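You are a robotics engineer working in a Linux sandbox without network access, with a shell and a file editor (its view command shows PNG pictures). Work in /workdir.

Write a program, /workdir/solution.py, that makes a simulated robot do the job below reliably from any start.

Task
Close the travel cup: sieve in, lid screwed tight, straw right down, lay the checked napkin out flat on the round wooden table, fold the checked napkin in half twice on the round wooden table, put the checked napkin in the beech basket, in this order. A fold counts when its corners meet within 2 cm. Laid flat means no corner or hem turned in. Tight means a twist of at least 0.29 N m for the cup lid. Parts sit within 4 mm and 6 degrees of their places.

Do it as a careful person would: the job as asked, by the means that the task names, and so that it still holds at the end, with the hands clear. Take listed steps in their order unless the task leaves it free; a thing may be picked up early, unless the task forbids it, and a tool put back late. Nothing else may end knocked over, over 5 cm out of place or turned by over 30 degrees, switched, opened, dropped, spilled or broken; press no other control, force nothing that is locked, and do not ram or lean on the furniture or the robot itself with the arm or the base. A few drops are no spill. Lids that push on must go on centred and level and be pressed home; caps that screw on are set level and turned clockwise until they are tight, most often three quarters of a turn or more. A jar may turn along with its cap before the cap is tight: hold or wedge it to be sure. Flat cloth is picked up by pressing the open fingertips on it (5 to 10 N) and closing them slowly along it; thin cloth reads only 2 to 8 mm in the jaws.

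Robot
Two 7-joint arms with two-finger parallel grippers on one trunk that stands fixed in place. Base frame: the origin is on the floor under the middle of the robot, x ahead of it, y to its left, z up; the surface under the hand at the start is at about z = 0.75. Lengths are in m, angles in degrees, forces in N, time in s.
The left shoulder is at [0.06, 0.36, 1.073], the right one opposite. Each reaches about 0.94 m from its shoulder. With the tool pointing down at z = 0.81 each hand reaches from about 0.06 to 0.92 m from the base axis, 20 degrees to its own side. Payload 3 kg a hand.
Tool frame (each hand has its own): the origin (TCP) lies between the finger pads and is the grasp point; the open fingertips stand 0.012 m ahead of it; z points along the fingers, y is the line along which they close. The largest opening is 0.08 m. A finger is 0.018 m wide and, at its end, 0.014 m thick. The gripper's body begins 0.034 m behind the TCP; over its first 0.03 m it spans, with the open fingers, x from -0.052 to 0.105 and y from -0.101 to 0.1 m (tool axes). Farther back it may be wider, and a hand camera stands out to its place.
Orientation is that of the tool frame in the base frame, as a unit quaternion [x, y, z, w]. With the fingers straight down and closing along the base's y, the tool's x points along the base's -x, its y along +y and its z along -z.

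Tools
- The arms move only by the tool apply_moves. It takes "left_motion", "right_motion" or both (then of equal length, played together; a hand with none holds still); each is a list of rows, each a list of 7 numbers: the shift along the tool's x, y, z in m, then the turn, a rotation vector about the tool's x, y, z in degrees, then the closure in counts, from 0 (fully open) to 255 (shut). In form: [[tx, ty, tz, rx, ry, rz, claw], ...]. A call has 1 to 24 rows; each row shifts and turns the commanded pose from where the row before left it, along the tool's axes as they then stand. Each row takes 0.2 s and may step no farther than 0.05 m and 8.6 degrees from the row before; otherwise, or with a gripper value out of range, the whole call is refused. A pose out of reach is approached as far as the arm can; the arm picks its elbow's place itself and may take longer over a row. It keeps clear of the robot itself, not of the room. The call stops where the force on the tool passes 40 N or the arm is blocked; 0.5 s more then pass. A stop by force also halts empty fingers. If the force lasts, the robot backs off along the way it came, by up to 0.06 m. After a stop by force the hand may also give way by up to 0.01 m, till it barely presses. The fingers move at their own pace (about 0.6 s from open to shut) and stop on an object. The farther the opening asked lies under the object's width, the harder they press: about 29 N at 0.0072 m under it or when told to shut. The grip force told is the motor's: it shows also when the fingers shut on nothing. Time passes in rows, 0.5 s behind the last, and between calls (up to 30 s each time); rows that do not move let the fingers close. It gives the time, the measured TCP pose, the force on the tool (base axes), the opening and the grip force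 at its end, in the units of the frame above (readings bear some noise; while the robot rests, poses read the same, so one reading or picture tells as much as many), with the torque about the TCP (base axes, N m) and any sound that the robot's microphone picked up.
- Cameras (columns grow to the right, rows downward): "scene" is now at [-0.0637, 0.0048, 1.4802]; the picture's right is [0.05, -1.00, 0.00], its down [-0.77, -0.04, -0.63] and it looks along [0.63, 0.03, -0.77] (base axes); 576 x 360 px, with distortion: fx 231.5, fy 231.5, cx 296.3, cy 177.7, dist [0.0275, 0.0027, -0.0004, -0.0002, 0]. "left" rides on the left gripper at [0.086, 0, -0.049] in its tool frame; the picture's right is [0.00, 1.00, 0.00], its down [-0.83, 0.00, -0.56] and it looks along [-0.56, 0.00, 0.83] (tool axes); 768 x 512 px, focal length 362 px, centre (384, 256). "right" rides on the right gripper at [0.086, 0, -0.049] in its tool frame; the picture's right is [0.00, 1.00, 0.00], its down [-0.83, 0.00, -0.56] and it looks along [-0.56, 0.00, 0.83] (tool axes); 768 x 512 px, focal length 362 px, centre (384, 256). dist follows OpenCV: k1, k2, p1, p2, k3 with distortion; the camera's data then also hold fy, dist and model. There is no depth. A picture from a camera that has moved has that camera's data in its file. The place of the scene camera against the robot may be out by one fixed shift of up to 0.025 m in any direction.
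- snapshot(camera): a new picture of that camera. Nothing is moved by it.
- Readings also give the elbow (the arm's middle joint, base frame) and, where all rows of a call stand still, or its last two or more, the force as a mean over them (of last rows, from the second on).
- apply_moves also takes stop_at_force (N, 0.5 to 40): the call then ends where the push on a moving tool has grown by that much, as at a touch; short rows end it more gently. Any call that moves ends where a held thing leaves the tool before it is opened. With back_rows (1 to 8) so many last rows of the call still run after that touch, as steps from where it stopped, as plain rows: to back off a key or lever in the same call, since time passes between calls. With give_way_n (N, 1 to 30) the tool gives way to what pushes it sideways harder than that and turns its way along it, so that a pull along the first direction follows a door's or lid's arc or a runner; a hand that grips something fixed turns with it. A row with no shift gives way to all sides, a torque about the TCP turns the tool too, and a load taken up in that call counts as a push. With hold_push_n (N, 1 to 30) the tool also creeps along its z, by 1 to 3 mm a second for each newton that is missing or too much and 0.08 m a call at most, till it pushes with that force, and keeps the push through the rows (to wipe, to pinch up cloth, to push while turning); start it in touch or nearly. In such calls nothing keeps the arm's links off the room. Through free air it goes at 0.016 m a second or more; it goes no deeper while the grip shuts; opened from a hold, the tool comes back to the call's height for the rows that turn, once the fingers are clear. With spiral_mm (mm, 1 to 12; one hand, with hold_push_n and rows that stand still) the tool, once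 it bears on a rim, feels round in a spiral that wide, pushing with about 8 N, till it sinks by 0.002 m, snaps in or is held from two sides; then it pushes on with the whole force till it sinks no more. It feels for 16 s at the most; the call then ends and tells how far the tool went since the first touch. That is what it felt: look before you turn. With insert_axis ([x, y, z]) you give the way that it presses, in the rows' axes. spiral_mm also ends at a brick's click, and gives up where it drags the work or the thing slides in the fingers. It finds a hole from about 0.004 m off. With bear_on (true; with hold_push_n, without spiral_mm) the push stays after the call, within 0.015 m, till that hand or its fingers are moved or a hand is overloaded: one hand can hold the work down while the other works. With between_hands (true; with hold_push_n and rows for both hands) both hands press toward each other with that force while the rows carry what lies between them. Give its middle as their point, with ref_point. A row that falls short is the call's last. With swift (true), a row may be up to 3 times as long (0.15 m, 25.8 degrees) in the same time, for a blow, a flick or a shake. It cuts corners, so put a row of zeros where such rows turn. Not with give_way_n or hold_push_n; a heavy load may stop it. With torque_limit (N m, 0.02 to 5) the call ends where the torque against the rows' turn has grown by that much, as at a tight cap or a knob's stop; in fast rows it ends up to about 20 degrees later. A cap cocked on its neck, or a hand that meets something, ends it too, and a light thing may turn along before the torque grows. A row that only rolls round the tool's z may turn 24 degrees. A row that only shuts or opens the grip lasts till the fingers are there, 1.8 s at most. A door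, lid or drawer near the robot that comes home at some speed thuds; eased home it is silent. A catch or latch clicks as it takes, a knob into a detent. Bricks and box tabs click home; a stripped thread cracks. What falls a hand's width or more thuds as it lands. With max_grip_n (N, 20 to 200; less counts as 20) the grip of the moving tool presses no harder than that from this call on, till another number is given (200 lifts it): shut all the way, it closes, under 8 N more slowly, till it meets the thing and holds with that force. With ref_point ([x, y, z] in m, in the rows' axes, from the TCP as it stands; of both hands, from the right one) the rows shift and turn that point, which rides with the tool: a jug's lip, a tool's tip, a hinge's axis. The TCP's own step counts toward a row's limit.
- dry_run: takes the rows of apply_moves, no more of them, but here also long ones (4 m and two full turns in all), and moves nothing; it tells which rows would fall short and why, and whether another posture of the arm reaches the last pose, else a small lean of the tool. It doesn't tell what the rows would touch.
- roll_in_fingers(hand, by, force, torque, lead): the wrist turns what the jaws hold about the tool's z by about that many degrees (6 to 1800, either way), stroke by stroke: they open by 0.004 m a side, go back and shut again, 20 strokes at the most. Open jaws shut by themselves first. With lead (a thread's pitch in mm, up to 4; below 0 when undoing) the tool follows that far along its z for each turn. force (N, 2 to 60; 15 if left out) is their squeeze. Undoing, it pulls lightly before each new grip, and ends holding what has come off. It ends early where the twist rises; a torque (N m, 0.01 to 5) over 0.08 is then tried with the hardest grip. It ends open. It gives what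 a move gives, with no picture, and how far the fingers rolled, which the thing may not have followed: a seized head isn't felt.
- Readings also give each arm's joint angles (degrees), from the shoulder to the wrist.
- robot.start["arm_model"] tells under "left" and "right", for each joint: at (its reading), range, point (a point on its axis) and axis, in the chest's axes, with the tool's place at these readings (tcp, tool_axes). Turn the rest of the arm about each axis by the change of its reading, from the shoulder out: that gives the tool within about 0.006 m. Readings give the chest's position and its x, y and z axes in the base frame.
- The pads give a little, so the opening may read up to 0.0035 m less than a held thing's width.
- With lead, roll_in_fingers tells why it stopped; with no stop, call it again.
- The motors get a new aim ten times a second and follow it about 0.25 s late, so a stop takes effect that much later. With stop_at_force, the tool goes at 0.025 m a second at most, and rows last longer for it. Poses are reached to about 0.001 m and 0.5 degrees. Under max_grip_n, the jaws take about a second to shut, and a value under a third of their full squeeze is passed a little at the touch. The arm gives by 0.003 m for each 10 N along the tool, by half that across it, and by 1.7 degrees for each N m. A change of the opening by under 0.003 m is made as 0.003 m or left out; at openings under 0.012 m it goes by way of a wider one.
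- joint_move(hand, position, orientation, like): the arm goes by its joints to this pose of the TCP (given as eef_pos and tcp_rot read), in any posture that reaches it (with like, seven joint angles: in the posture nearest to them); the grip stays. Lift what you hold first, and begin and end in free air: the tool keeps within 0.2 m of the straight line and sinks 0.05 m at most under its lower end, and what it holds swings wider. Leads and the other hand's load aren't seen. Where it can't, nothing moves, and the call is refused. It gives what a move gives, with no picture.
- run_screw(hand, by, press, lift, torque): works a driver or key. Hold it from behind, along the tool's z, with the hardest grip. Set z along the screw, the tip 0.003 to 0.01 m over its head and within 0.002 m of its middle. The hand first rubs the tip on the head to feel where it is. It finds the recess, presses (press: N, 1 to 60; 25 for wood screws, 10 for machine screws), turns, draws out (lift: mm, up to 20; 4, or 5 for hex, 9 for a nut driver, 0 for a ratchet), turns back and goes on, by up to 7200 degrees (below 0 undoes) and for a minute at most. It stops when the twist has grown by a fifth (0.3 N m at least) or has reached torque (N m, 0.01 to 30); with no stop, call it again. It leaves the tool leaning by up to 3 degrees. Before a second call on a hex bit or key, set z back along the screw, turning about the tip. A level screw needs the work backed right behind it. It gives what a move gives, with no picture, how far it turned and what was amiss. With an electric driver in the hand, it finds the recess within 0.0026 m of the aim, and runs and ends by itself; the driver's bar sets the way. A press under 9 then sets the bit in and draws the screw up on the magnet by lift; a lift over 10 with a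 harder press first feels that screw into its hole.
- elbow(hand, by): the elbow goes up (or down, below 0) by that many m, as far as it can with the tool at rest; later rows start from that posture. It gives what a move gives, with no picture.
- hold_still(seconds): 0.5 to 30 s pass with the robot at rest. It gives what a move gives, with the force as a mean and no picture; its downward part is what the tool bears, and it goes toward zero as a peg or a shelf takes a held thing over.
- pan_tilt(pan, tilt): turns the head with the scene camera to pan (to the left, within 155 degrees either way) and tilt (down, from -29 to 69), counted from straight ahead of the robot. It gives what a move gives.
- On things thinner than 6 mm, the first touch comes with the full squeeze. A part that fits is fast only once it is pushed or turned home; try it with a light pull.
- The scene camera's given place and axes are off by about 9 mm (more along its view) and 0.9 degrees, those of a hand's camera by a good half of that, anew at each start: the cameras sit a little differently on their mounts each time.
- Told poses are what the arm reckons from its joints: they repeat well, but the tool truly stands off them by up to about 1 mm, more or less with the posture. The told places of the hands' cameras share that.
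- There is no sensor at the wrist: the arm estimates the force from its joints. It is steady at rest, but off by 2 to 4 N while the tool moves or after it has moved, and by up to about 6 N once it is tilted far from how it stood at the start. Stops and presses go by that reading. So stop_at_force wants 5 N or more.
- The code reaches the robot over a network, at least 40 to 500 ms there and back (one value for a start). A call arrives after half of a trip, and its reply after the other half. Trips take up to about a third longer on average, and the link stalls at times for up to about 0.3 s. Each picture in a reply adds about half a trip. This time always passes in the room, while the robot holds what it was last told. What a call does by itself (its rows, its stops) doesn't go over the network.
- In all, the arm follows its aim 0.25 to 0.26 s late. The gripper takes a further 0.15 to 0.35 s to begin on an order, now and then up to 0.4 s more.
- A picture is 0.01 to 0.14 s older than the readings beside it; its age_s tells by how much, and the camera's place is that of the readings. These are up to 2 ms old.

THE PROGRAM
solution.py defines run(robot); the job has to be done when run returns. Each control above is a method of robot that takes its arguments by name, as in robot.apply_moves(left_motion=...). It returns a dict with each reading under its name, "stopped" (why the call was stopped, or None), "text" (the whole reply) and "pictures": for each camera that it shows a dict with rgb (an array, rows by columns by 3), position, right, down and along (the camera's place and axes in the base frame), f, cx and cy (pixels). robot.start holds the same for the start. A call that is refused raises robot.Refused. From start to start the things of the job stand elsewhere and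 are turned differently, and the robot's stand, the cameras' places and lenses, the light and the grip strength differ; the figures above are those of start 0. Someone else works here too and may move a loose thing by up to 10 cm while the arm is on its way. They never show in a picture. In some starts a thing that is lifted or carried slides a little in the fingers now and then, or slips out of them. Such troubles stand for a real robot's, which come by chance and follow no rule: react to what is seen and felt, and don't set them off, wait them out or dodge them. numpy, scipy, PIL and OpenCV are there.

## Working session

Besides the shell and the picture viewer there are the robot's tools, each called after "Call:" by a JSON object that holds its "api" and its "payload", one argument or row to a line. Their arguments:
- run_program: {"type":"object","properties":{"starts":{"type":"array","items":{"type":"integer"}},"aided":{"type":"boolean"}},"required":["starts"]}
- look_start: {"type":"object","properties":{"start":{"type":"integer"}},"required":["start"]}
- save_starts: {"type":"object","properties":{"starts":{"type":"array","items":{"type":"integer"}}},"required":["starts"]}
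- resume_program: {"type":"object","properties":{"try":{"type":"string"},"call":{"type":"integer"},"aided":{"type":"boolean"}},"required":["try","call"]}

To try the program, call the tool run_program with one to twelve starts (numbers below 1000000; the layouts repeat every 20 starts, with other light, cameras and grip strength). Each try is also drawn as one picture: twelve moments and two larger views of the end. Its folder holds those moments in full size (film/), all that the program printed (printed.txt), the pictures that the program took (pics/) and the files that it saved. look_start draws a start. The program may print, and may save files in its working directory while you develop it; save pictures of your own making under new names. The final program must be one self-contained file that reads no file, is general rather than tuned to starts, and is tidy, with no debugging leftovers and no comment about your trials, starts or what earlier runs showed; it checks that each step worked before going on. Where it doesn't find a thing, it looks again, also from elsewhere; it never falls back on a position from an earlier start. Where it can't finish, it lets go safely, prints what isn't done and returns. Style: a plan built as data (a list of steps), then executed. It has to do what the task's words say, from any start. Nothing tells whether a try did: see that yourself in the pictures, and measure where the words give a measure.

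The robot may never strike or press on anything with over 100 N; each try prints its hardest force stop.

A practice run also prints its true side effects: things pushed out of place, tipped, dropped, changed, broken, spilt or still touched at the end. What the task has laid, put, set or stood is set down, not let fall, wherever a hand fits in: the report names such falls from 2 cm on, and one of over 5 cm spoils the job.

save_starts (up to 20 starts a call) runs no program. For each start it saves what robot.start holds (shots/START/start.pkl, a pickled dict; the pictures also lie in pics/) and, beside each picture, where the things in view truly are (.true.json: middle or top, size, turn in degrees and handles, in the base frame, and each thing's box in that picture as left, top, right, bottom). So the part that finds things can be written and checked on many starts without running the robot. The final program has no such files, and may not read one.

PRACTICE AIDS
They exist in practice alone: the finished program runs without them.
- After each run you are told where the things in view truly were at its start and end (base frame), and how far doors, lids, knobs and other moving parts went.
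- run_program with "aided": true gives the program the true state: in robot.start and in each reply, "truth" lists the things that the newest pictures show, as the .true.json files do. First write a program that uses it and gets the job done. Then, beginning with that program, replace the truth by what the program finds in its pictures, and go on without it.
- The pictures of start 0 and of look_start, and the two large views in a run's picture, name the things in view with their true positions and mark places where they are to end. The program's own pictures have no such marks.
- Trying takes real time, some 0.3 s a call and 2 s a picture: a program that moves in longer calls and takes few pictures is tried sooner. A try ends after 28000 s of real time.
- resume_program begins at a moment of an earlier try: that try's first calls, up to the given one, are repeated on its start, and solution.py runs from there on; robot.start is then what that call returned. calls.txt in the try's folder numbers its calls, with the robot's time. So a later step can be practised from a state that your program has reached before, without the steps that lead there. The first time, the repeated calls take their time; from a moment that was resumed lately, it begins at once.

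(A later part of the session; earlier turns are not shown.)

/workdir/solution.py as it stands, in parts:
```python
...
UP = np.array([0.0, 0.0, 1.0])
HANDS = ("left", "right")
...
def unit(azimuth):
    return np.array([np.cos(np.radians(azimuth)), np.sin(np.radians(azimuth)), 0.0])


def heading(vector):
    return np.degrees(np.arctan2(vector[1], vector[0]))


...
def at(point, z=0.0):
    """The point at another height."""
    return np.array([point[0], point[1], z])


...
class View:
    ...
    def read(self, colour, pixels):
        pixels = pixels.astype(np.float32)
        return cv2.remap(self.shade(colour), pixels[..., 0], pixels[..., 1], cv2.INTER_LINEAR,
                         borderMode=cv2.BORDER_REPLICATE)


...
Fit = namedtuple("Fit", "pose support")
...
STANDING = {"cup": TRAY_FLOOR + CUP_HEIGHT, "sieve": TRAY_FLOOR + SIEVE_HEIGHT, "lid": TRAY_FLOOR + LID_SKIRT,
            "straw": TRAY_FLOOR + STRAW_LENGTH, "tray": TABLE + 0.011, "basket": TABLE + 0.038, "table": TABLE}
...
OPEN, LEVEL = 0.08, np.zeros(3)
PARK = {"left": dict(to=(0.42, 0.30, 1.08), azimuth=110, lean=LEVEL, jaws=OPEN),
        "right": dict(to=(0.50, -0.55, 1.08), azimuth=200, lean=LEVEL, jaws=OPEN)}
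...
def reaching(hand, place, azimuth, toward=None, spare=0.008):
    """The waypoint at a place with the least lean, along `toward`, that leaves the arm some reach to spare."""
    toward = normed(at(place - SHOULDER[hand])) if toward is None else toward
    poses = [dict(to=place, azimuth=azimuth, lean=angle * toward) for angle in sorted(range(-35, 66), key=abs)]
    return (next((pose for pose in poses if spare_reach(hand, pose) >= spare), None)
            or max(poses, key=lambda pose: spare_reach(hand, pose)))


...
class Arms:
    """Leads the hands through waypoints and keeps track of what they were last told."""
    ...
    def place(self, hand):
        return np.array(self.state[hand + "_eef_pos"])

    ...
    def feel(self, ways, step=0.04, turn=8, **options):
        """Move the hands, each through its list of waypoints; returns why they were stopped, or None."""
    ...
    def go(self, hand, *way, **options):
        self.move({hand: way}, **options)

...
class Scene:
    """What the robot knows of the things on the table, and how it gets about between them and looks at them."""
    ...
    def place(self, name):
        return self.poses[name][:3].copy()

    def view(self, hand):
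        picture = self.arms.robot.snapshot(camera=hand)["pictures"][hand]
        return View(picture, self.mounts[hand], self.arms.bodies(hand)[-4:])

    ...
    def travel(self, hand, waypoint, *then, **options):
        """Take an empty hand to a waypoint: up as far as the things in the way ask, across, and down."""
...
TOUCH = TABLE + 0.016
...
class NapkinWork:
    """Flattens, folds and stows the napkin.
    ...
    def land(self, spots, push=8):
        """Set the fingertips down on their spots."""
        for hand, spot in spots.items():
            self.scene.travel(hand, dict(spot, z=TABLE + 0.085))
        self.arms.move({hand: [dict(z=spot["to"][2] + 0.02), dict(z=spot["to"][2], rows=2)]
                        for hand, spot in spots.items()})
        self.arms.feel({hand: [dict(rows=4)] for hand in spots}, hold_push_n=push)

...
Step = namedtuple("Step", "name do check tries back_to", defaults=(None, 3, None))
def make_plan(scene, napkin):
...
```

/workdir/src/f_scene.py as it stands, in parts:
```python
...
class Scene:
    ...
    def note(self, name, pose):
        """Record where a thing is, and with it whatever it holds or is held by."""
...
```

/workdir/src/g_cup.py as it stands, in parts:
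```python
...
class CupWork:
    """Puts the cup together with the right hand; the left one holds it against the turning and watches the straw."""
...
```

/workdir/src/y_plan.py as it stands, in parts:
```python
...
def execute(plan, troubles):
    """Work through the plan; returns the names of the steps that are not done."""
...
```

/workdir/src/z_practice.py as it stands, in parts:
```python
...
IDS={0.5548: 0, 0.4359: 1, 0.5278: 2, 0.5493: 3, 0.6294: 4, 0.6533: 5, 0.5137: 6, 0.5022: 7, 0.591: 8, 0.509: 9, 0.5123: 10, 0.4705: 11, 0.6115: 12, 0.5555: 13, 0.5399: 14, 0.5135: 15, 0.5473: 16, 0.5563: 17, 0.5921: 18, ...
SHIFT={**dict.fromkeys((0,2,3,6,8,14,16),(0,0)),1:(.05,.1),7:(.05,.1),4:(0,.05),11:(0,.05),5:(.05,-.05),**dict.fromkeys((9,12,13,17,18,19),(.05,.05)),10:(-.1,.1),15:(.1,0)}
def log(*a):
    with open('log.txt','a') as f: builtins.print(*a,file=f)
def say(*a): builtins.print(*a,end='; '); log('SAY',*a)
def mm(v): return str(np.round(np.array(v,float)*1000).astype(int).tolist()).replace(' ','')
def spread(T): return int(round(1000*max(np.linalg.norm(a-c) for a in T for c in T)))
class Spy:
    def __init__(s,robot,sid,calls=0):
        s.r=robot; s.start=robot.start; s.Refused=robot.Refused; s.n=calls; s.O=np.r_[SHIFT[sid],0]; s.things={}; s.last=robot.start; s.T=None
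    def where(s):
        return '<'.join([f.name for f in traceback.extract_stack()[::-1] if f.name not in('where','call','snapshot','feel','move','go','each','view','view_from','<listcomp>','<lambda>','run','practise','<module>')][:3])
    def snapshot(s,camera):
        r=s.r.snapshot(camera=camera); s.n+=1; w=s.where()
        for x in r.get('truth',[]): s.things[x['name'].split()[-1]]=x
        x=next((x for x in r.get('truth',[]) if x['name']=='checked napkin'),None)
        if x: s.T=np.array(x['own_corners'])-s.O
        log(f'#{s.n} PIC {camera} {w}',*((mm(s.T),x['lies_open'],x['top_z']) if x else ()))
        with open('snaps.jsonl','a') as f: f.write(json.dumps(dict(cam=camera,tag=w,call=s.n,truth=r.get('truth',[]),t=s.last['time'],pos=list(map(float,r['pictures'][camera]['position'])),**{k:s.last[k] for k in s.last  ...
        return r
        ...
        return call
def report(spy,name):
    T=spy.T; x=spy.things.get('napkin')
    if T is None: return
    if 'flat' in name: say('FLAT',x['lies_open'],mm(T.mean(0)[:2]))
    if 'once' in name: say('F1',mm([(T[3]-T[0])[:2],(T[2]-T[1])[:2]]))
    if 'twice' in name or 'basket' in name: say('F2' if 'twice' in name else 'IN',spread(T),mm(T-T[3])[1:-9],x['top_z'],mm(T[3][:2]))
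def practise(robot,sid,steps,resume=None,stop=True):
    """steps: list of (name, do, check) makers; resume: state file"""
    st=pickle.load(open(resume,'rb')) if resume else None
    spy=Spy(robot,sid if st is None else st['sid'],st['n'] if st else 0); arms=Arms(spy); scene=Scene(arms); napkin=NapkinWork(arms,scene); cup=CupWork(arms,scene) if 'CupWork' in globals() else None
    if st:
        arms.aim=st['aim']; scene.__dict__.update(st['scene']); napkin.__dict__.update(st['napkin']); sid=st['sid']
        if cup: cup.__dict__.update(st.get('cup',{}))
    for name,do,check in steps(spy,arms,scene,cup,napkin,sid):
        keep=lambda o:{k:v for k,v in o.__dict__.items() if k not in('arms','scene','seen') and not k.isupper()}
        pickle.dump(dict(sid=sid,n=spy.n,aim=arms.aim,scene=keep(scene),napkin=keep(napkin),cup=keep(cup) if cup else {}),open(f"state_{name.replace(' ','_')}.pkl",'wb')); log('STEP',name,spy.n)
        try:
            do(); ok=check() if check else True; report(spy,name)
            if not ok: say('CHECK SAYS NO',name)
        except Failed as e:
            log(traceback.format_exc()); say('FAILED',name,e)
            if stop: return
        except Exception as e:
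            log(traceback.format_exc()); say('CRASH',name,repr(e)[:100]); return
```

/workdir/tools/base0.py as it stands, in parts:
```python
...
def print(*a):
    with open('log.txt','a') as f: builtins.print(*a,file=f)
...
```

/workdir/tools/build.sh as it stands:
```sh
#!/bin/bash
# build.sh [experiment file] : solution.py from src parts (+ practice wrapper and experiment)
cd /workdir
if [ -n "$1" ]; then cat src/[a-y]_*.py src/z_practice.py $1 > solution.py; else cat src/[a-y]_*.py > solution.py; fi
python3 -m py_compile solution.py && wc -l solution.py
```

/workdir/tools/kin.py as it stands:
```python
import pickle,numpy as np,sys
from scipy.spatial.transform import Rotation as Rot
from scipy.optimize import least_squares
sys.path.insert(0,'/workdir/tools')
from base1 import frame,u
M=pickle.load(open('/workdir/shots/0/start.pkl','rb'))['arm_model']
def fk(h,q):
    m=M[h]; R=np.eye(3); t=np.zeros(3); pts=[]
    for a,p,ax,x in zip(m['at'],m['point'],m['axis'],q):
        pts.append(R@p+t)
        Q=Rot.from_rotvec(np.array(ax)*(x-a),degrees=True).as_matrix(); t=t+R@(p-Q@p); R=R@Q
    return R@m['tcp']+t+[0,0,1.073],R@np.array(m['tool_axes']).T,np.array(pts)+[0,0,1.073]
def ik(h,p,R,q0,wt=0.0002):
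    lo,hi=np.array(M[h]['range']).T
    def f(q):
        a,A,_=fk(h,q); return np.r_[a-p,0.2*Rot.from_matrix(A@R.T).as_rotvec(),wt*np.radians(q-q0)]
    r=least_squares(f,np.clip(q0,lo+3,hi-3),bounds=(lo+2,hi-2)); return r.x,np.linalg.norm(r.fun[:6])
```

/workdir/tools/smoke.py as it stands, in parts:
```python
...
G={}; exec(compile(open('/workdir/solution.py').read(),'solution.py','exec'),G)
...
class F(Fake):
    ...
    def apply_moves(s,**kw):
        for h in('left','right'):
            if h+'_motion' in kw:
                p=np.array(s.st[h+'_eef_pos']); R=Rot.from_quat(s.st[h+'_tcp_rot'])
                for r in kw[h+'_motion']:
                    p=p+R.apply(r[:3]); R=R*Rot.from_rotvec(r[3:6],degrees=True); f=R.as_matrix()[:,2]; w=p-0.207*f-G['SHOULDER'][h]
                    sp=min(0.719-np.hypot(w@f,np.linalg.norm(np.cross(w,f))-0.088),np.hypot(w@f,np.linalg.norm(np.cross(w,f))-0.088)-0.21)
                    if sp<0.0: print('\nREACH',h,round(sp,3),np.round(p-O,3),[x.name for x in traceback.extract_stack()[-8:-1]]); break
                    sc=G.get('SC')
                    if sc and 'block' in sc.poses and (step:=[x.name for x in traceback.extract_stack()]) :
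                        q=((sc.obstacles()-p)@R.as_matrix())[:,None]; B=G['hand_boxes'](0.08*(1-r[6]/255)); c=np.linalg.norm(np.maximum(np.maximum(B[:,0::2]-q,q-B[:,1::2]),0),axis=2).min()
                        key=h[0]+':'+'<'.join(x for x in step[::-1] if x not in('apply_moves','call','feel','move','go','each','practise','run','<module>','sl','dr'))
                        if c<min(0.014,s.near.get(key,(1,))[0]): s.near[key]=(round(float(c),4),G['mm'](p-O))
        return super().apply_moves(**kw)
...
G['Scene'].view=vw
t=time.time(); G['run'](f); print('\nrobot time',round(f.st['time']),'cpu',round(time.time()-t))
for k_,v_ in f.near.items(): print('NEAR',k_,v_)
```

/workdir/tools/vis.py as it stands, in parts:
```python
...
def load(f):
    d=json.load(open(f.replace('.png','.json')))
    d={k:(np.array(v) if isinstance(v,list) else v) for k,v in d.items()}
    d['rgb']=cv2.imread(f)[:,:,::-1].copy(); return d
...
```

```bash
cd /workdir && python3 - <<'E'
s=open('src/z_practice.py').read(); i=s.index('def report(')
s=s[:i].replace("'view','view_from',","'view','view_from','<dictcomp>','carry','do','check','execute',").replace("""        log(f'#{s.n} PIC {camera} {w}',*((mm(s.T),x['lies_open'],x['top_z']) if x else ()))
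""","""        cupwork=[f"{k}{mm(np.array(y['centre'])-s.O)}"+(f"t{y['tilt']}" if y['tilt'] else '') for y in r.get('truth',[]) if (k:=y['name'].split()[-1]) in('cup','sieve','lid','straw')] if s.cup else []
        log(f'#{s.n} PIC {camera} {w}',*(cupwork if s.cup else (mm(s.T),x['lies_open'],x['top_z']) if x else ()))
""").replace("s.T=None","s.T=None; s.cup=True")+'''def report(spy,name):
    T=spy.T; x=spy.things.get('napkin')
    if T is None: return
    if 'flat' in name: say('FLAT',x['lies_open'],mm(T.mean(0)[:2]))
    if 'once' in name: say('F1',mm([(T[3]-T[0])[:2],(T[2]-T[1])[:2]]))
    if 'twice' in name or 'basket' in name: say('F2' if 'twice' in name else 'IN',spread(T),mm(T-T[3])[1:-9],x['top_z'],mm(T[3][:2]))
def practise(robot,tweak=None,resume=None,lenient=True,skip=()):
    """tweak(plan,spy,arms,scene,cup,napkin,sid) -> plan; resume: state file"""
    global print
    st=pickle.load(open(resume,'rb')) if resume else None
    sid=st['sid'] if st else IDS.get(robot.start['left_eef_pos'][0],0)
    spy=Spy(robot,sid,st['n'] if st else 0); arms=Arms(spy); scene=Scene(arms); napkin=NapkinWork(arms,scene); cup=CupWork(arms,scene); print=say
    if st:
        arms.aim=st['aim']; scene.__dict__.update(st['scene']); napkin.__dict__.update(st['napkin']); cup.__dict__.update(st['cup'])
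    plan=[s for s in make_plan(scene,cup,napkin) if not any(k in s.name for k in skip)]
    if tweak: plan=tweak(plan,spy,arms,scene,cup,napkin,sid)
    keep=lambda o:{k:v for k,v in o.__dict__.items() if k not in('arms','scene','seen') and not k.isupper()}
    def wrapped(step):
        cloth='napkin' in step.name; key=next((k for k in('sieve','tight','lid','straw','flat','once','twice','pat','basket') if k in step.name),step.name.split()[0])
        def do():
            pickle.dump(dict(sid=sid,n=spy.n,aim=arms.aim,scene=keep(scene),napkin=keep(napkin),cup=keep(cup)),open(f"state_{key}_{spy.n}.pkl",'wb')); log('STEP',step.name,spy.n); spy.cup=not cloth
            try: step.do()
            except Failed: log(traceback.format_exc(-4)); raise
        def check():
            ok=step.check(); report(spy,step.name)
            if key=='tight': say('twist',round(cup.twist,2))
            if not ok and cloth and lenient: say('CHECK SAYS NO')
            return ok or (cloth and lenient)
        return step._replace(do=do,check=check,tries=1 if cloth and lenient else step.tries)
    say(sid)
    try: say('undone',len(execute([wrapped(s) for s in plan],(Failed,robot.Refused))),'t',round(spy.last['time']))
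    except Exception as e: log(traceback.format_exc()); say('CRASH',repr(e)[:100])
'''
open('src/z_practice.py','w').write(s)
E
cat > tmp/x32.py <<'E'
# pinch span, push; turn; end push, tilt; stack push, tilt
V={0:(.06,12,-1,14,1.5,12,2),2:(.045,12,-1,12,2,12,2),3:(.07,12,-1,16,1,16,1),6:(.06,12,-1,16,1,16,1),8:(.045,9,-1,12,2,12,2),14:(.06,12,1,16,1,16,1),
   1:(.06,12,-1,14,1.5,12,2),4:(.07,12,-1,12,2,12,2),5:(.06,12,-1,14,1.5,14,1.5),9:(.045,12,-1,16,1,16,1),10:(.06,12,-1,14,1.5,14,1.5),15:(.06,12,-1,14,1.5,14,1.5)}
def tweak(plan,spy,arms,scene,cup,n,sid):
    n.PINCH_SPAN,n.PINCH_PUSH,n.TURN,n.END_PUSH,n.END_TILT,n.STACK_PUSH,n.STACK_TILT=V[sid]
    def pat():
        d=unit(n.stow_azimuth); K=scene.place('basket'); az=n.stow_azimuth+90*n.stow_side
        p=reaching('right',at(K-0.035*d,TOUCH+0.009),az,np.cross(d,UP),0.004); n.land({'right':dict(p,jaws=0.004,lean=p['lean']-8*d)},6)
        arms.feel({'right':[dict(jaws=OPEN,by=-0.038*d+0.001*UP,lean=p['lean']-3*d,rows=10),dict(rows=2)]},hold_push_n=6); scene.view('right'); arms.go('right',dict(by=0.06*UP,rows=3))
    return plan+[Step('pat the napkin in the basket',pat,n.is_stowed,n.let_go,1)]
def run(robot): practise(robot,tweak,skip=SKIP)
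SKIP=()
E
sed -i "s/^t=time.time(); G\['run'\]/G['SKIP']=('sieve','lid','straw'); t=time.time(); G['run']/" tools/smoke.py
sed -i "s/'practise','run','<module>','sl','dr'/'practise','run','<module>','sl','dr','do','execute'/" tools/smoke.py
cat > tools/smoke_cup.py <<'E'
"""cup steps on the kinematic fake with stubbed perception"""
import sys,os,traceback,time; sys.path.insert(0,'/workdir/tools')
import numpy as np; from fake import Fake
from scipy.spatial.transform import Rotation as Rot
import kin
os.chdir('/workdir/tmp/dry'); G={}; exec(compile(open('/workdir/solution.py').read(),'solution.py','exec'),G); globals().update({k:v for k,v in G.items() if not k.startswith('__')})
k=int(sys.argv[1]); O=np.r_[SHIFT[k],0]
class F(Fake):
    turned=0
    def apply_moves(s,**kw):
        r=super().apply_moves(**kw); fr={f.f_code.co_name:f for f,_ in traceback.walk_stack(None)}; r['stopped']=None
        if r['right_width']<0.003: s.st['right_width']=r['right_width']=GRIPS[cup.held or fr.get('pick',fr.get('screw_lid')).f_locals.get('name','lid')].width
        if r['left_width']<0.003: s.st['left_width']=r['left_width']=.052
        if 'lower' in fr and fr['lower'].f_locals['force']>5:
            z=SEATED[cup.held]-GRIPS[cup.held].depth
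            if r['right_eef_pos'][2]<z: s.st['right_eef_pos'][2]=z; r['stopped']='touch'
        if 'torque_limit' in kw:
            s.turned+=1
            if s.turned>4: r['stopped']='torque'; s.st['right_ft_torque']=[0,0,1.2]
        for h in HANDS:
            if h+'_motion' in kw:
                p=np.array(r[h+'_eef_pos']); R=Rot.from_quat(r[h+'_tcp_rot']).as_matrix(); print(h[0],mm(p-O),'f',np.round(R[:,2],2),'az',round(heading(R[:,0])),'w',round(r[h+'_width'],3),list(fr)[3:6]) if len(sys.argv)>2 else 0
                if h=='left':
                    q0=np.array(s.q); 
                    for t in range(3): q0,e=kin.ik(h,p,R,q0)
                    s.q=q0; print('  left ik',round(e,4),np.round(q0).astype(int),'elbow',np.round(kin.fk(h,q0)[2][3],2))
        return r
f=F(k); f.q=f.start['left_joint angles']; arms=Arms(f); scene=Scene(arms); cup=CupWork(arms,scene)
for n,p in dict(cup=(.611,-.141),sieve=(.708,-.143),lid=(.611,-.054),straw=(.711,-.056),tray=(.656,-.101),basket=(.651,-.656),table=(.833,-.381)).items(): scene.note(n,np.r_[at(p,STANDING[n])+O,0,0,0])
class V: position=np.zeros(3)
G['Scene'].view=lambda s,h:V(); G['Scene'].refind=lambda *a,**k:True
G['trace']=lambda v,n,p,t=0:Fit(np.r_[p,0,0,0],np.ones(1)); G['find']=lambda v,n,p,r,z:Fit(np.r_[p,0,0,0],np.ones(1))
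G['straw_end']=lambda v,p,i:arms.place('right')-.171*UP+(0.002,0,0); G['fit']=lambda v,s,p,sl:Fit(p,np.ones(2))
scene.travel('left',PARK['left']); t=time.time()
print(execute(make_plan(scene,cup,NapkinWork(arms,scene))[1:5],(Failed,)),f.st['time'],time.time()-t)
E
tools/build.sh tmp/x32.py && python3 tools/smoke_cup.py 1 v 2>&1 | cut -c1-170; python3 tools/smoke_cup.py 10;  python3 tools/smoke_cup.py 5
```

```text
1611 solution.py
l [370,200,1080] f [ 0.  0. -1.] az 110 w 0.08 []
  left ik 0.0 [ 19 -34  -9 149  -5  64 -56] elbow [-0.04  0.41  1.38]
r [708,-143,960] f [-0.  0. -1.] az -40 w 0.07 ['hover', 'pick', 'seat']
r [708,-143,818] f [-0.  0. -1.] az -40 w 0.07 ['seat', 'execute', '<module>']
r [708,-143,796] f [-0.  0. -1.] az -40 w 0.07 ['execute', '<module>']
r [708,-143,796] f [-0.  0. -1.] az -40 w 0.045 ['execute', '<module>']
r [708,-143,841] f [-0.  0. -1.] az -40 w 0.045 ['seat', 'execute', '<module>']
r [565,-102,1000] f [-0.  0. -1.] az -40 w 0.045 ['execute', '<module>']
r [611,-141,928] f [-0.  0. -1.] az -40 w 0.045 ['execute', '<module>']
r [611,-141,880] f [-0.  0. -1.] az -40 w 0.045 []
r [565,-102,1000] f [-0.  0. -1.] az -40 w 0.045 ['execute', '<module>']
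r [611,-141,928] f [-0.  0. -1.] az -40 w 0.045 ['execute', '<module>']
r [611,-141,880] f [-0.  0. -1.] az -40 w 0.045 []
r [565,-102,1080] f [-0.  0. -1.] az -40 w 0.045 ['execute', '<module>']
r [611,-141,928] f [-0.  0. -1.] az -40 w 0.045 ['execute', '<module>']
r [611,-141,880] f [-0.  0. -1.] az -40 w 0.045 []
r [565,-102,1000] f [-0.  0. -1.] az -40 w 0.045 ['execute', '<module>']
r [611,-141,928] f [-0.  0. -1.] az -40 w 0.045 ['execute', '<module>']
r [611,-141,880] f [-0.  0. -1.] az -40 w 0.045 []
r [565,-102,1080] f [-0.  0. -1.] az -40 w 0.045 ['execute', '<module>']
r [611,-141,928] f [-0.  0. -1.] az -40 w 0.045 ['execute', '<module>']
r [611,-141,880] f [-0.  0. -1.] az -40 w 0.045 []
Could not put the sieve in: the sieve does not go onto the cup
r [708,-143,846] f [-0.  0. -1.] az -40 w 0.045 ['<module>']
r [708,-143,793] f [-0.  0. -1.] az -40 w 0.045 []
r [708,-143,980] f [-0.  0. -1.] az -40 w 0.08 []
r [708,-143,960] f [-0.  0. -1.] az -40 w 0.07 ['hover', 'pick', 'seat']
r [708,-143,818] f [-0.  0. -1.] az -40 w 0.07 ['seat', 'execute', '<module>']
r [708,-143,796] f [-0.  0. -1.] az -40 w 0.07 ['execute', '<module>']
r [708,-143,796] f [-0.  0. -1.] az -40 w 0.045 ['execute', '<module>']
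r [708,-143,841] f [-0.  0. -1.] az -40 w 0.045 ['seat', 'execute', '<module>']
r [565,-102,1000] f [-0.  0. -1.] az -40 w 0.045 ['execute', '<module>']
r [611,-141,928] f [-0.  0. -1.] az -40 w 0.045 ['execute', '<module>']
r [611,-141,880] f [-0.  0. -1.] az -40 w 0.045 []
r [565,-102,1000] f [-0.  0. -1.] az -40 w 0.045 ['execute', '<module>']
r [611,-141,928] f [-0.  0. -1.] az -40 w 0.045 ['execute', '<module>']
r [611,-141,880] f [-0.  0. -1.] az -40 w 0.045 []
r [565,-102,1080] f [-0.  0. -1.] az -40 w 0.045 ['execute', '<module>']
r [611,-141,928] f [-0.  0. -1.] az -40 w 0.045 ['execute', '<module>']
r [611,-141,880] f [-0.  0. -1.] az -40 w 0.045 []
r [565,-102,1000] f [-0.  0. -1.] az -40 w 0.045 ['execute', '<module>']
r [611,-141,928] f [-0.  0. -1.] az -40 w 0.045 ['execute', '<module>']
r [611,-141,880] f [-0.  0. -1.] az -40 w 0.045 []
r [565,-102,1080] f [-0.  0. -1.] az -40 w 0.045 ['execute', '<module>']
r [611,-141,928] f [-0.  0. -1.] az -40 w 0.045 ['execute', '<module>']
r [611,-141,880] f [-0.  0. -1.] az -40 w 0.045 []
Could not put the sieve in: the sieve does not go onto the cup
r [708,-143,846] f [-0.  0. -1.] az -40 w 0.045 ['<module>']
r [708,-143,793] f [-0.  0. -1.] az -40 w 0.045 []
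r [708,-143,980] f [-0.  0. -1.] az -40 w 0.08 []
r [708,-143,960] f [-0.  0. -1.] az -40 w 0.07 ['hover', 'pick', 'seat']
r [708,-143,818] f [-0.  0. -1.] az -40 w 0.07 ['seat', 'execute', '<module>']
r [708,-143,796] f [-0.  0. -1.] az -40 w 0.07 ['execute', '<module>']
r [708,-143,796] f [-0.  0. -1.] az -40 w 0.045 ['execute', '<module>']
r [708,-143,841] f [-0.  0. -1.] az -40 w 0.045 ['seat', 'execute', '<module>']
r [565,-102,1000] f [-0.  0. -1.] az -40 w 0.045 ['execute', '<module>']
r [611,-141,928] f [-0.  0. -1.] az -40 w 0.045 ['execute', '<module>']
r [611,-141,880] f [-0.  0. -1.] az -40 w 0.045 []
r [565,-102,1000] f [-0.  0. -1.] az -40 w 0.045 ['execute', '<module>']
r [611,-141,928] f [-0.  0. -1.] az -40 w 0.045 ['execute', '<module>']
r [611,-141,880] f [-0.  0. -1.] az -40 w 0.045 []
r [565,-102,1080] f [-0.  0. -1.] az -40 w 0.045 ['execute', '<module>']
r [611,-141,928] f [-0.  0. -1.] az -40 w 0.045 ['execute', '<module>']
r [611,-141,880] f [-0.  0. -1.] az -40 w 0.045 []
r [565,-102,1000] f [-0.  0. -1.] az -40 w 0.045 ['execute', '<module>']
r [611,-141,928] f [-0.  0. -1.] az -40 w 0.045 ['execute', '<module>']
r [611,-141,880] f [-0.  0. -1.] az -40 w 0.045 []
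r [565,-102,1080] f [-0.  0. -1.] az -40 w 0.045 ['execute', '<module>']
r [611,-141,928] f [-0.  0. -1.] az -40 w 0.045 ['execute', '<module>']
r [611,-141,880] f [-0.  0. -1.] az -40 w 0.045 []
Could not put the sieve in: the sieve does not go onto the cup
r [708,-143,846] f [-0.  0. -1.] az -40 w 0.045 ['<module>']
r [708,-143,793] f [-0.  0. -1.] az -40 w 0.045 []
r [708,-143,980] f [-0.  0. -1.] az -40 w 0.08 []
r [708,-143,960] f [-0.  0. -1.] az -40 w 0.07 ['hover', 'pick', 'seat']
r [708,-143,818] f [-0.  0. -1.] az -40 w 0.07 ['seat', 'execute', '<module>']
r [708,-143,796] f [-0.  0. -1.] az -40 w 0.07 ['execute', '<module>']
r [708,-143,796] f [-0.  0. -1.] az -40 w 0.045 ['execute', '<module>']
r [708,-143,841] f [-0.  0. -1.] az -40 w 0.045 ['seat', 'execute', '<module>']
r [565,-102,1000] f [-0.  0. -1.] az -40 w 0.045 ['execute', '<module>']
r [611,-141,928] f [-0.  0. -1.] az -40 w 0.045 ['execute', '<module>']
r [611,-141,880] f [-0.  0. -1.] az -40 w 0.045 []
r [565,-102,1000] f [-0.  0. -1.] az -40 w 0.045 ['execute', '<module>']
r [611,-141,928] f [-0.  0. -1.] az -40 w 0.045 ['execute', '<module>']
r [611,-141,880] f [-0.  0. -1.] az -40 w 0.045 []
r [565,-102,1080] f [-0.  0. -1.] az -40 w 0.045 ['execute', '<module>']
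r [611,-141,928] f [-0.  0. -1.] az -40 w 0.045 ['execute', '<module>']
r [611,-141,880] f [-0.  0. -1.] az -40 w 0.045 []
r [565,-102,1000] f [-0.  0. -1.] az -40 w 0.045 ['execute', '<module>']
r [611,-141,928] f [-0.  0. -1.] az -40 w 0.045 ['execute', '<module>']
r [611,-141,880] f [-0.  0. -1.] az -40 w 0.045 []
r [565,-102,1080] f [-0.  0. -1.] az -40 w 0.045 ['execute', '<module>']
r [611,-141,928] f [-0.  0. -1.] az -40 w 0.045 ['execute', '<module>']
r [611,-141,880] f [-0.  0. -1.] az -40 w 0.045 []
Could not put the sieve in: the sieve does not go onto the cup
r [708,-143,846] f [-0.  0. -1.] az -40 w 0.045 ['<module>']
r [708,-143,793] f [-0.  0. -1.] az -40 w 0.045 []
r [708,-143,980] f [-0.  0. -1.] az -40 w 0.08 []
r [708,-143,960] f [-0.  0. -1.] az -40 w 0.07 ['hover', 'pick', 'seat']
r [708,-143,818] f [-0.  0. -1.] az -40 w 0.07 ['seat', 'execute', '<module>']
r [708,-143,796] f [-0.  0. -1.] az -40 w 0.07 ['execute', '<module>']
r [708,-143,796] f [-0.  0. -1.] az -40 w 0.045 ['execute', '<module>']
r [708,-143,841] f [-0.  0. -1.] az -40 w 0.045 ['seat', 'execute', '<module>']
r [565,-102,1000] f [-0.  0. -1.] az -40 w 0.045 ['execute', '<module>']
r [611,-141,928] f [-0.  0. -1.] az -40 w 0.045 ['execute', '<module>']
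r [611,-141,880] f [-0.  0. -1.] az -40 w 0.045 []
r [565,-102,1000] f [-0.  0. -1.] az -40 w 0.045 ['execute', '<module>']
r [611,-141,928] f [-0.  0. -1.] az -40 w 0.045 ['execute', '<module>']
r [611,-141,880] f [-0.  0. -1.] az -40 w 0.045 []
r [565,-102,1080] f [-0.  0. -1.] az -40 w 0.045 ['execute', '<module>']
r [611,-141,928] f [-0.  0. -1.] az -40 w 0.045 ['execute', '<module>']
r [611,-141,880] f [-0.  0. -1.] az -40 w 0.045 []
r [565,-102,1000] f [-0.  0. -1.] az -40 w 0.045 ['execute', '<module>']
r [611,-141,928] f [-0.  0. -1.] az -40 w 0.045 ['execute', '<module>']
r [611,-141,880] f [-0.  0. -1.] az -40 w 0.045 []
r [565,-102,1080] f [-0.  0. -1.] az -40 w 0.045 ['execute', '<module>']
r [611,-141,928] f [-0.  0. -1.] az -40 w 0.045 ['execute', '<module>']
r [611,-141,880] f [-0.  0. -1.] az -40 w 0.045 []
Could not put the sieve in: the sieve does not go onto the cup
r [708,-143,846] f [-0.  0. -1.] az -40 w 0.045 ['<module>']
r [708,-143,793] f [-0.  0. -1.] az -40 w 0.045 []
r [708,-143,980] f [-0.  0. -1.] az -40 w 0.08 []
r [708,-143,960] f [-0.  0. -1.] az -40 w 0.07 ['hover', 'pick', 'seat']
r [708,-143,818] f [-0.  0. -1.] az -40 w 0.07 ['seat', 'execute', '<module>']
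r [708,-143,796] f [-0.  0. -1.] az -40 w 0.07 ['execute', '<module>']
r [708,-143,796] f [-0.  0. -1.] az -40 w 0.045 ['execute', '<module>']
r [708,-143,841] f [-0.  0. -1.] az -40 w 0.045 ['seat', 'execute', '<module>']
r [565,-102,1000] f [-0.  0. -1.] az -40 w 0.045 ['execute', '<module>']
r [611,-141,928] f [-0.  0. -1.] az -40 w 0.045 ['execute', '<module>']
r [611,-141,880] f [-0.  0. -1.] az -40 w 0.045 []
r [565,-102,1000] f [-0.  0. -1.] az -40 w 0.045 ['execute', '<module>']
r [611,-141,928] f [-0.  0. -1.] az -40 w 0.045 ['execute', '<module>']
r [611,-141,880] f [-0.  0. -1.] az -40 w 0.045 []
r [565,-102,1080] f [-0.  0. -1.] az -40 w 0.045 ['execute', '<module>']
r [611,-141,928] f [-0.  0. -1.] az -40 w 0.045 ['execute', '<module>']
r [611,-141,880] f [-0.  0. -1.] az -40 w 0.045 []
r [565,-102,1000] f [-0.  0. -1.] az -40 w 0.045 ['execute', '<module>']
r [611,-141,928] f [-0.  0. -1.] az -40 w 0.045 ['execute', '<module>']
r [611,-141,880] f [-0.  0. -1.] az -40 w 0.045 []
r [565,-102,1080] f [-0.  0. -1.] az -40 w 0.045 ['execute', '<module>']
r [611,-141,928] f [-0.  0. -1.] az -40 w 0.045 ['execute', '<module>']
r [611,-141,880] f [-0.  0. -1.] az -40 w 0.045 []
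Could not put the sieve in: the sieve does not go onto the cup
r [708,-143,846] f [-0.  0. -1.] az -40 w 0.045 ['<module>']
r [708,-143,793] f [-0.  0. -1.] az -40 w 0.045 []
r [708,-143,980] f [-0.  0. -1.] az -40 w 0.08 []
['put the sieve in', 'set the lid on', 'screw the lid tight', 'put the straw right down'] 243.1000000000002 3.5410995483398438
  left ik 0.0 [ 19 -34  -9 149  -5  64 -56] elbow [-0.04  0.41  1.38]
Could not put the sieve in: the sieve does not go onto the cup
Could not put the sieve in: the sieve does not go onto the cup
Could not put the sieve in: the sieve does not go onto the cup
Could not put the sieve in: the sieve does not go onto the cup
Could not put the sieve in: the sieve does not go onto the cup
Could not put the sieve in: the sieve does not go onto the cup
['put the sieve in', 'set the lid on', 'screw the lid tight', 'put the straw right down'] 243.1000000000002 3.5382790565490723
  left ik 0.0 [ 20 -34 -10 149  -6  64 -55] elbow [-0.04  0.41  1.38]
Could not put the sieve in: the sieve does not go onto the cup
Could not put the sieve in: the sieve does not go onto the cup
Could not put the sieve in: the sieve does not go onto the cup
Could not put the sieve in: the sieve does not go onto the cup
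Could not put the sieve in: the sieve does not go onto the cup
Could not put the sieve in: the sieve does not go onto the cup
['put the sieve in', 'set the lid on', 'screw the lid tight', 'put the straw right down'] 243.1000000000002 3.5326929092407227
```

```bash
cd /workdir && for k in 0 10 5 15 1; do echo "== $k"; (python3 tools/smoke.py $k) 2>&1 | cut -c1-200 | grep -v '^$' | head -40; done
```

```text
== 0
0; undone 0 t 275; 
robot time 275 cpu 45
NEAR r:land<take_up<scoop<take_corner<flatten (0.0118, '[468,-504,766]')
NEAR r:take_up<scoop<take_corner<flatten (0.0114, '[481,-492,766]')
NEAR l:travel<land<take_up<fold_once (0.0135, '[488,-212,835]')
NEAR l:land<take_up<fold_once (0.0135, '[488,-212,767]')
NEAR r:land<take_up<fold_once (0.0071, '[488,-522,777]')
NEAR l:take_up<fold_once (0.0135, '[488,-212,782]')
NEAR r:take_up<fold_once (0.013, '[488,-522,767]')
NEAR l:carry<fold_once (0.01, '[507,-213,844]')
NEAR r:stow (0.0098, '[712,-718,785]')
NEAR r:pat (0.0116, '[703,-708,776]')
== 10
10; undone 0 t 271; 
robot time 271 cpu 43
NEAR r:land<take_up<scoop<take_corner<flatten (0.0115, '[477,-507,766]')
NEAR r:take_up<scoop<take_corner<flatten (0.0114, '[484,-500,766]')
NEAR l:carry<drape<flatten (0.0136, '[497,-215,862]')
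NEAR r:land<take_up<fold_once (0.0098, '[483,-521,777]')
NEAR r:take_up<fold_once (0.013, '[483,-521,767]')
NEAR l:carry<fold_once (0.0057, '[586,-212,910]')
NEAR l:fold_once (0.0098, '[586,-212,922]')
NEAR r:carry<fold_once (0.0103, '[419,-521,772]')
NEAR r:fold_once (0.0138, '[414,-521,772]')
NEAR r:lay_flap<fold_twice (0.014, '[678,-477,769]')
NEAR r:land<take_up<scoop<stow (0.0113, '[697,-466,768]')
NEAR r:take_up<scoop<stow (0.0113, '[689,-458,768]')
NEAR r:stow (0.0098, '[713,-717,785]')
NEAR r:pat (0.0116, '[703,-708,776]')
== 5
5; undone 0 t 278; 
robot time 278 cpu 44
NEAR r:take_up<scoop<take_corner<flatten (0.0127, '[468,-485,766]')
NEAR l:travel<land<take_up<fold_once (0.0139, '[487,-211,835]')
NEAR l:land<take_up<fold_once (0.0139, '[487,-211,811]')
NEAR r:land<take_up<fold_once (0.0092, '[487,-520,777]')
NEAR l:take_up<fold_once (0.0139, '[487,-211,767]')
NEAR r:take_up<fold_once (0.013, '[487,-520,767]')
NEAR l:carry<fold_once (0.0, '[512,-197,855]')
NEAR l:lay_flap<fold_twice (0.005, '[513,-213,777]')
NEAR r:stow (0.0122, '[712,-717,785]')
NEAR r:pat (0.0116, '[702,-708,776]')
== 15
15; undone 0 t 279; 
robot time 279 cpu 44
NEAR r:land<take_up<scoop<take_corner<flatten (0.0114, '[476,-502,766]')
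NEAR r:take_up<scoop<take_corner<flatten (0.0115, '[485,-493,766]')
NEAR l:travel<land<take_up<fold_once (0.012, '[489,-210,835]')
NEAR l:land<take_up<fold_once (0.012, '[489,-210,767]')
NEAR r:land<take_up<fold_once (0.0079, '[489,-520,767]')
NEAR l:take_up<fold_once (0.012, '[489,-210,782]')
NEAR r:take_up<fold_once (0.013, '[489,-520,767]')
NEAR l:carry<fold_once (0.0, '[514,-198,855]')
NEAR l:lay_flap<fold_twice (0.0069, '[515,-215,777]')
NEAR r:pat (0.013, '[702,-708,776]')
== 1
1; undone 0 t 261; 
robot time 261 cpu 43
NEAR r:land<take_up<scoop<take_corner<flatten (0.0118, '[472,-501,766]')
NEAR r:take_up<scoop<take_corner<flatten (0.0114, '[486,-490,766]')
NEAR l:carry<drape<flatten (0.0139, '[495,-213,862]')
NEAR l:travel<land<take_up<fold_once (0.0076, '[546,-210,835]')
NEAR l:land<take_up<fold_once (0.0076, '[546,-210,767]')
NEAR r:land<take_up<fold_once (0.007, '[548,-519,767]')
NEAR l:take_up<fold_once (0.0076, '[546,-210,782]')
NEAR r:take_up<fold_once (0.0069, '[548,-519,767]')
NEAR l:carry<fold_once (0.0081, '[546,-210,850]')
NEAR r:carry<fold_once (0.0094, '[548,-518,796]')
NEAR r:stow (0.0098, '[713,-717,785]')
NEAR r:pat (0.0116, '[703,-708,776]')
```

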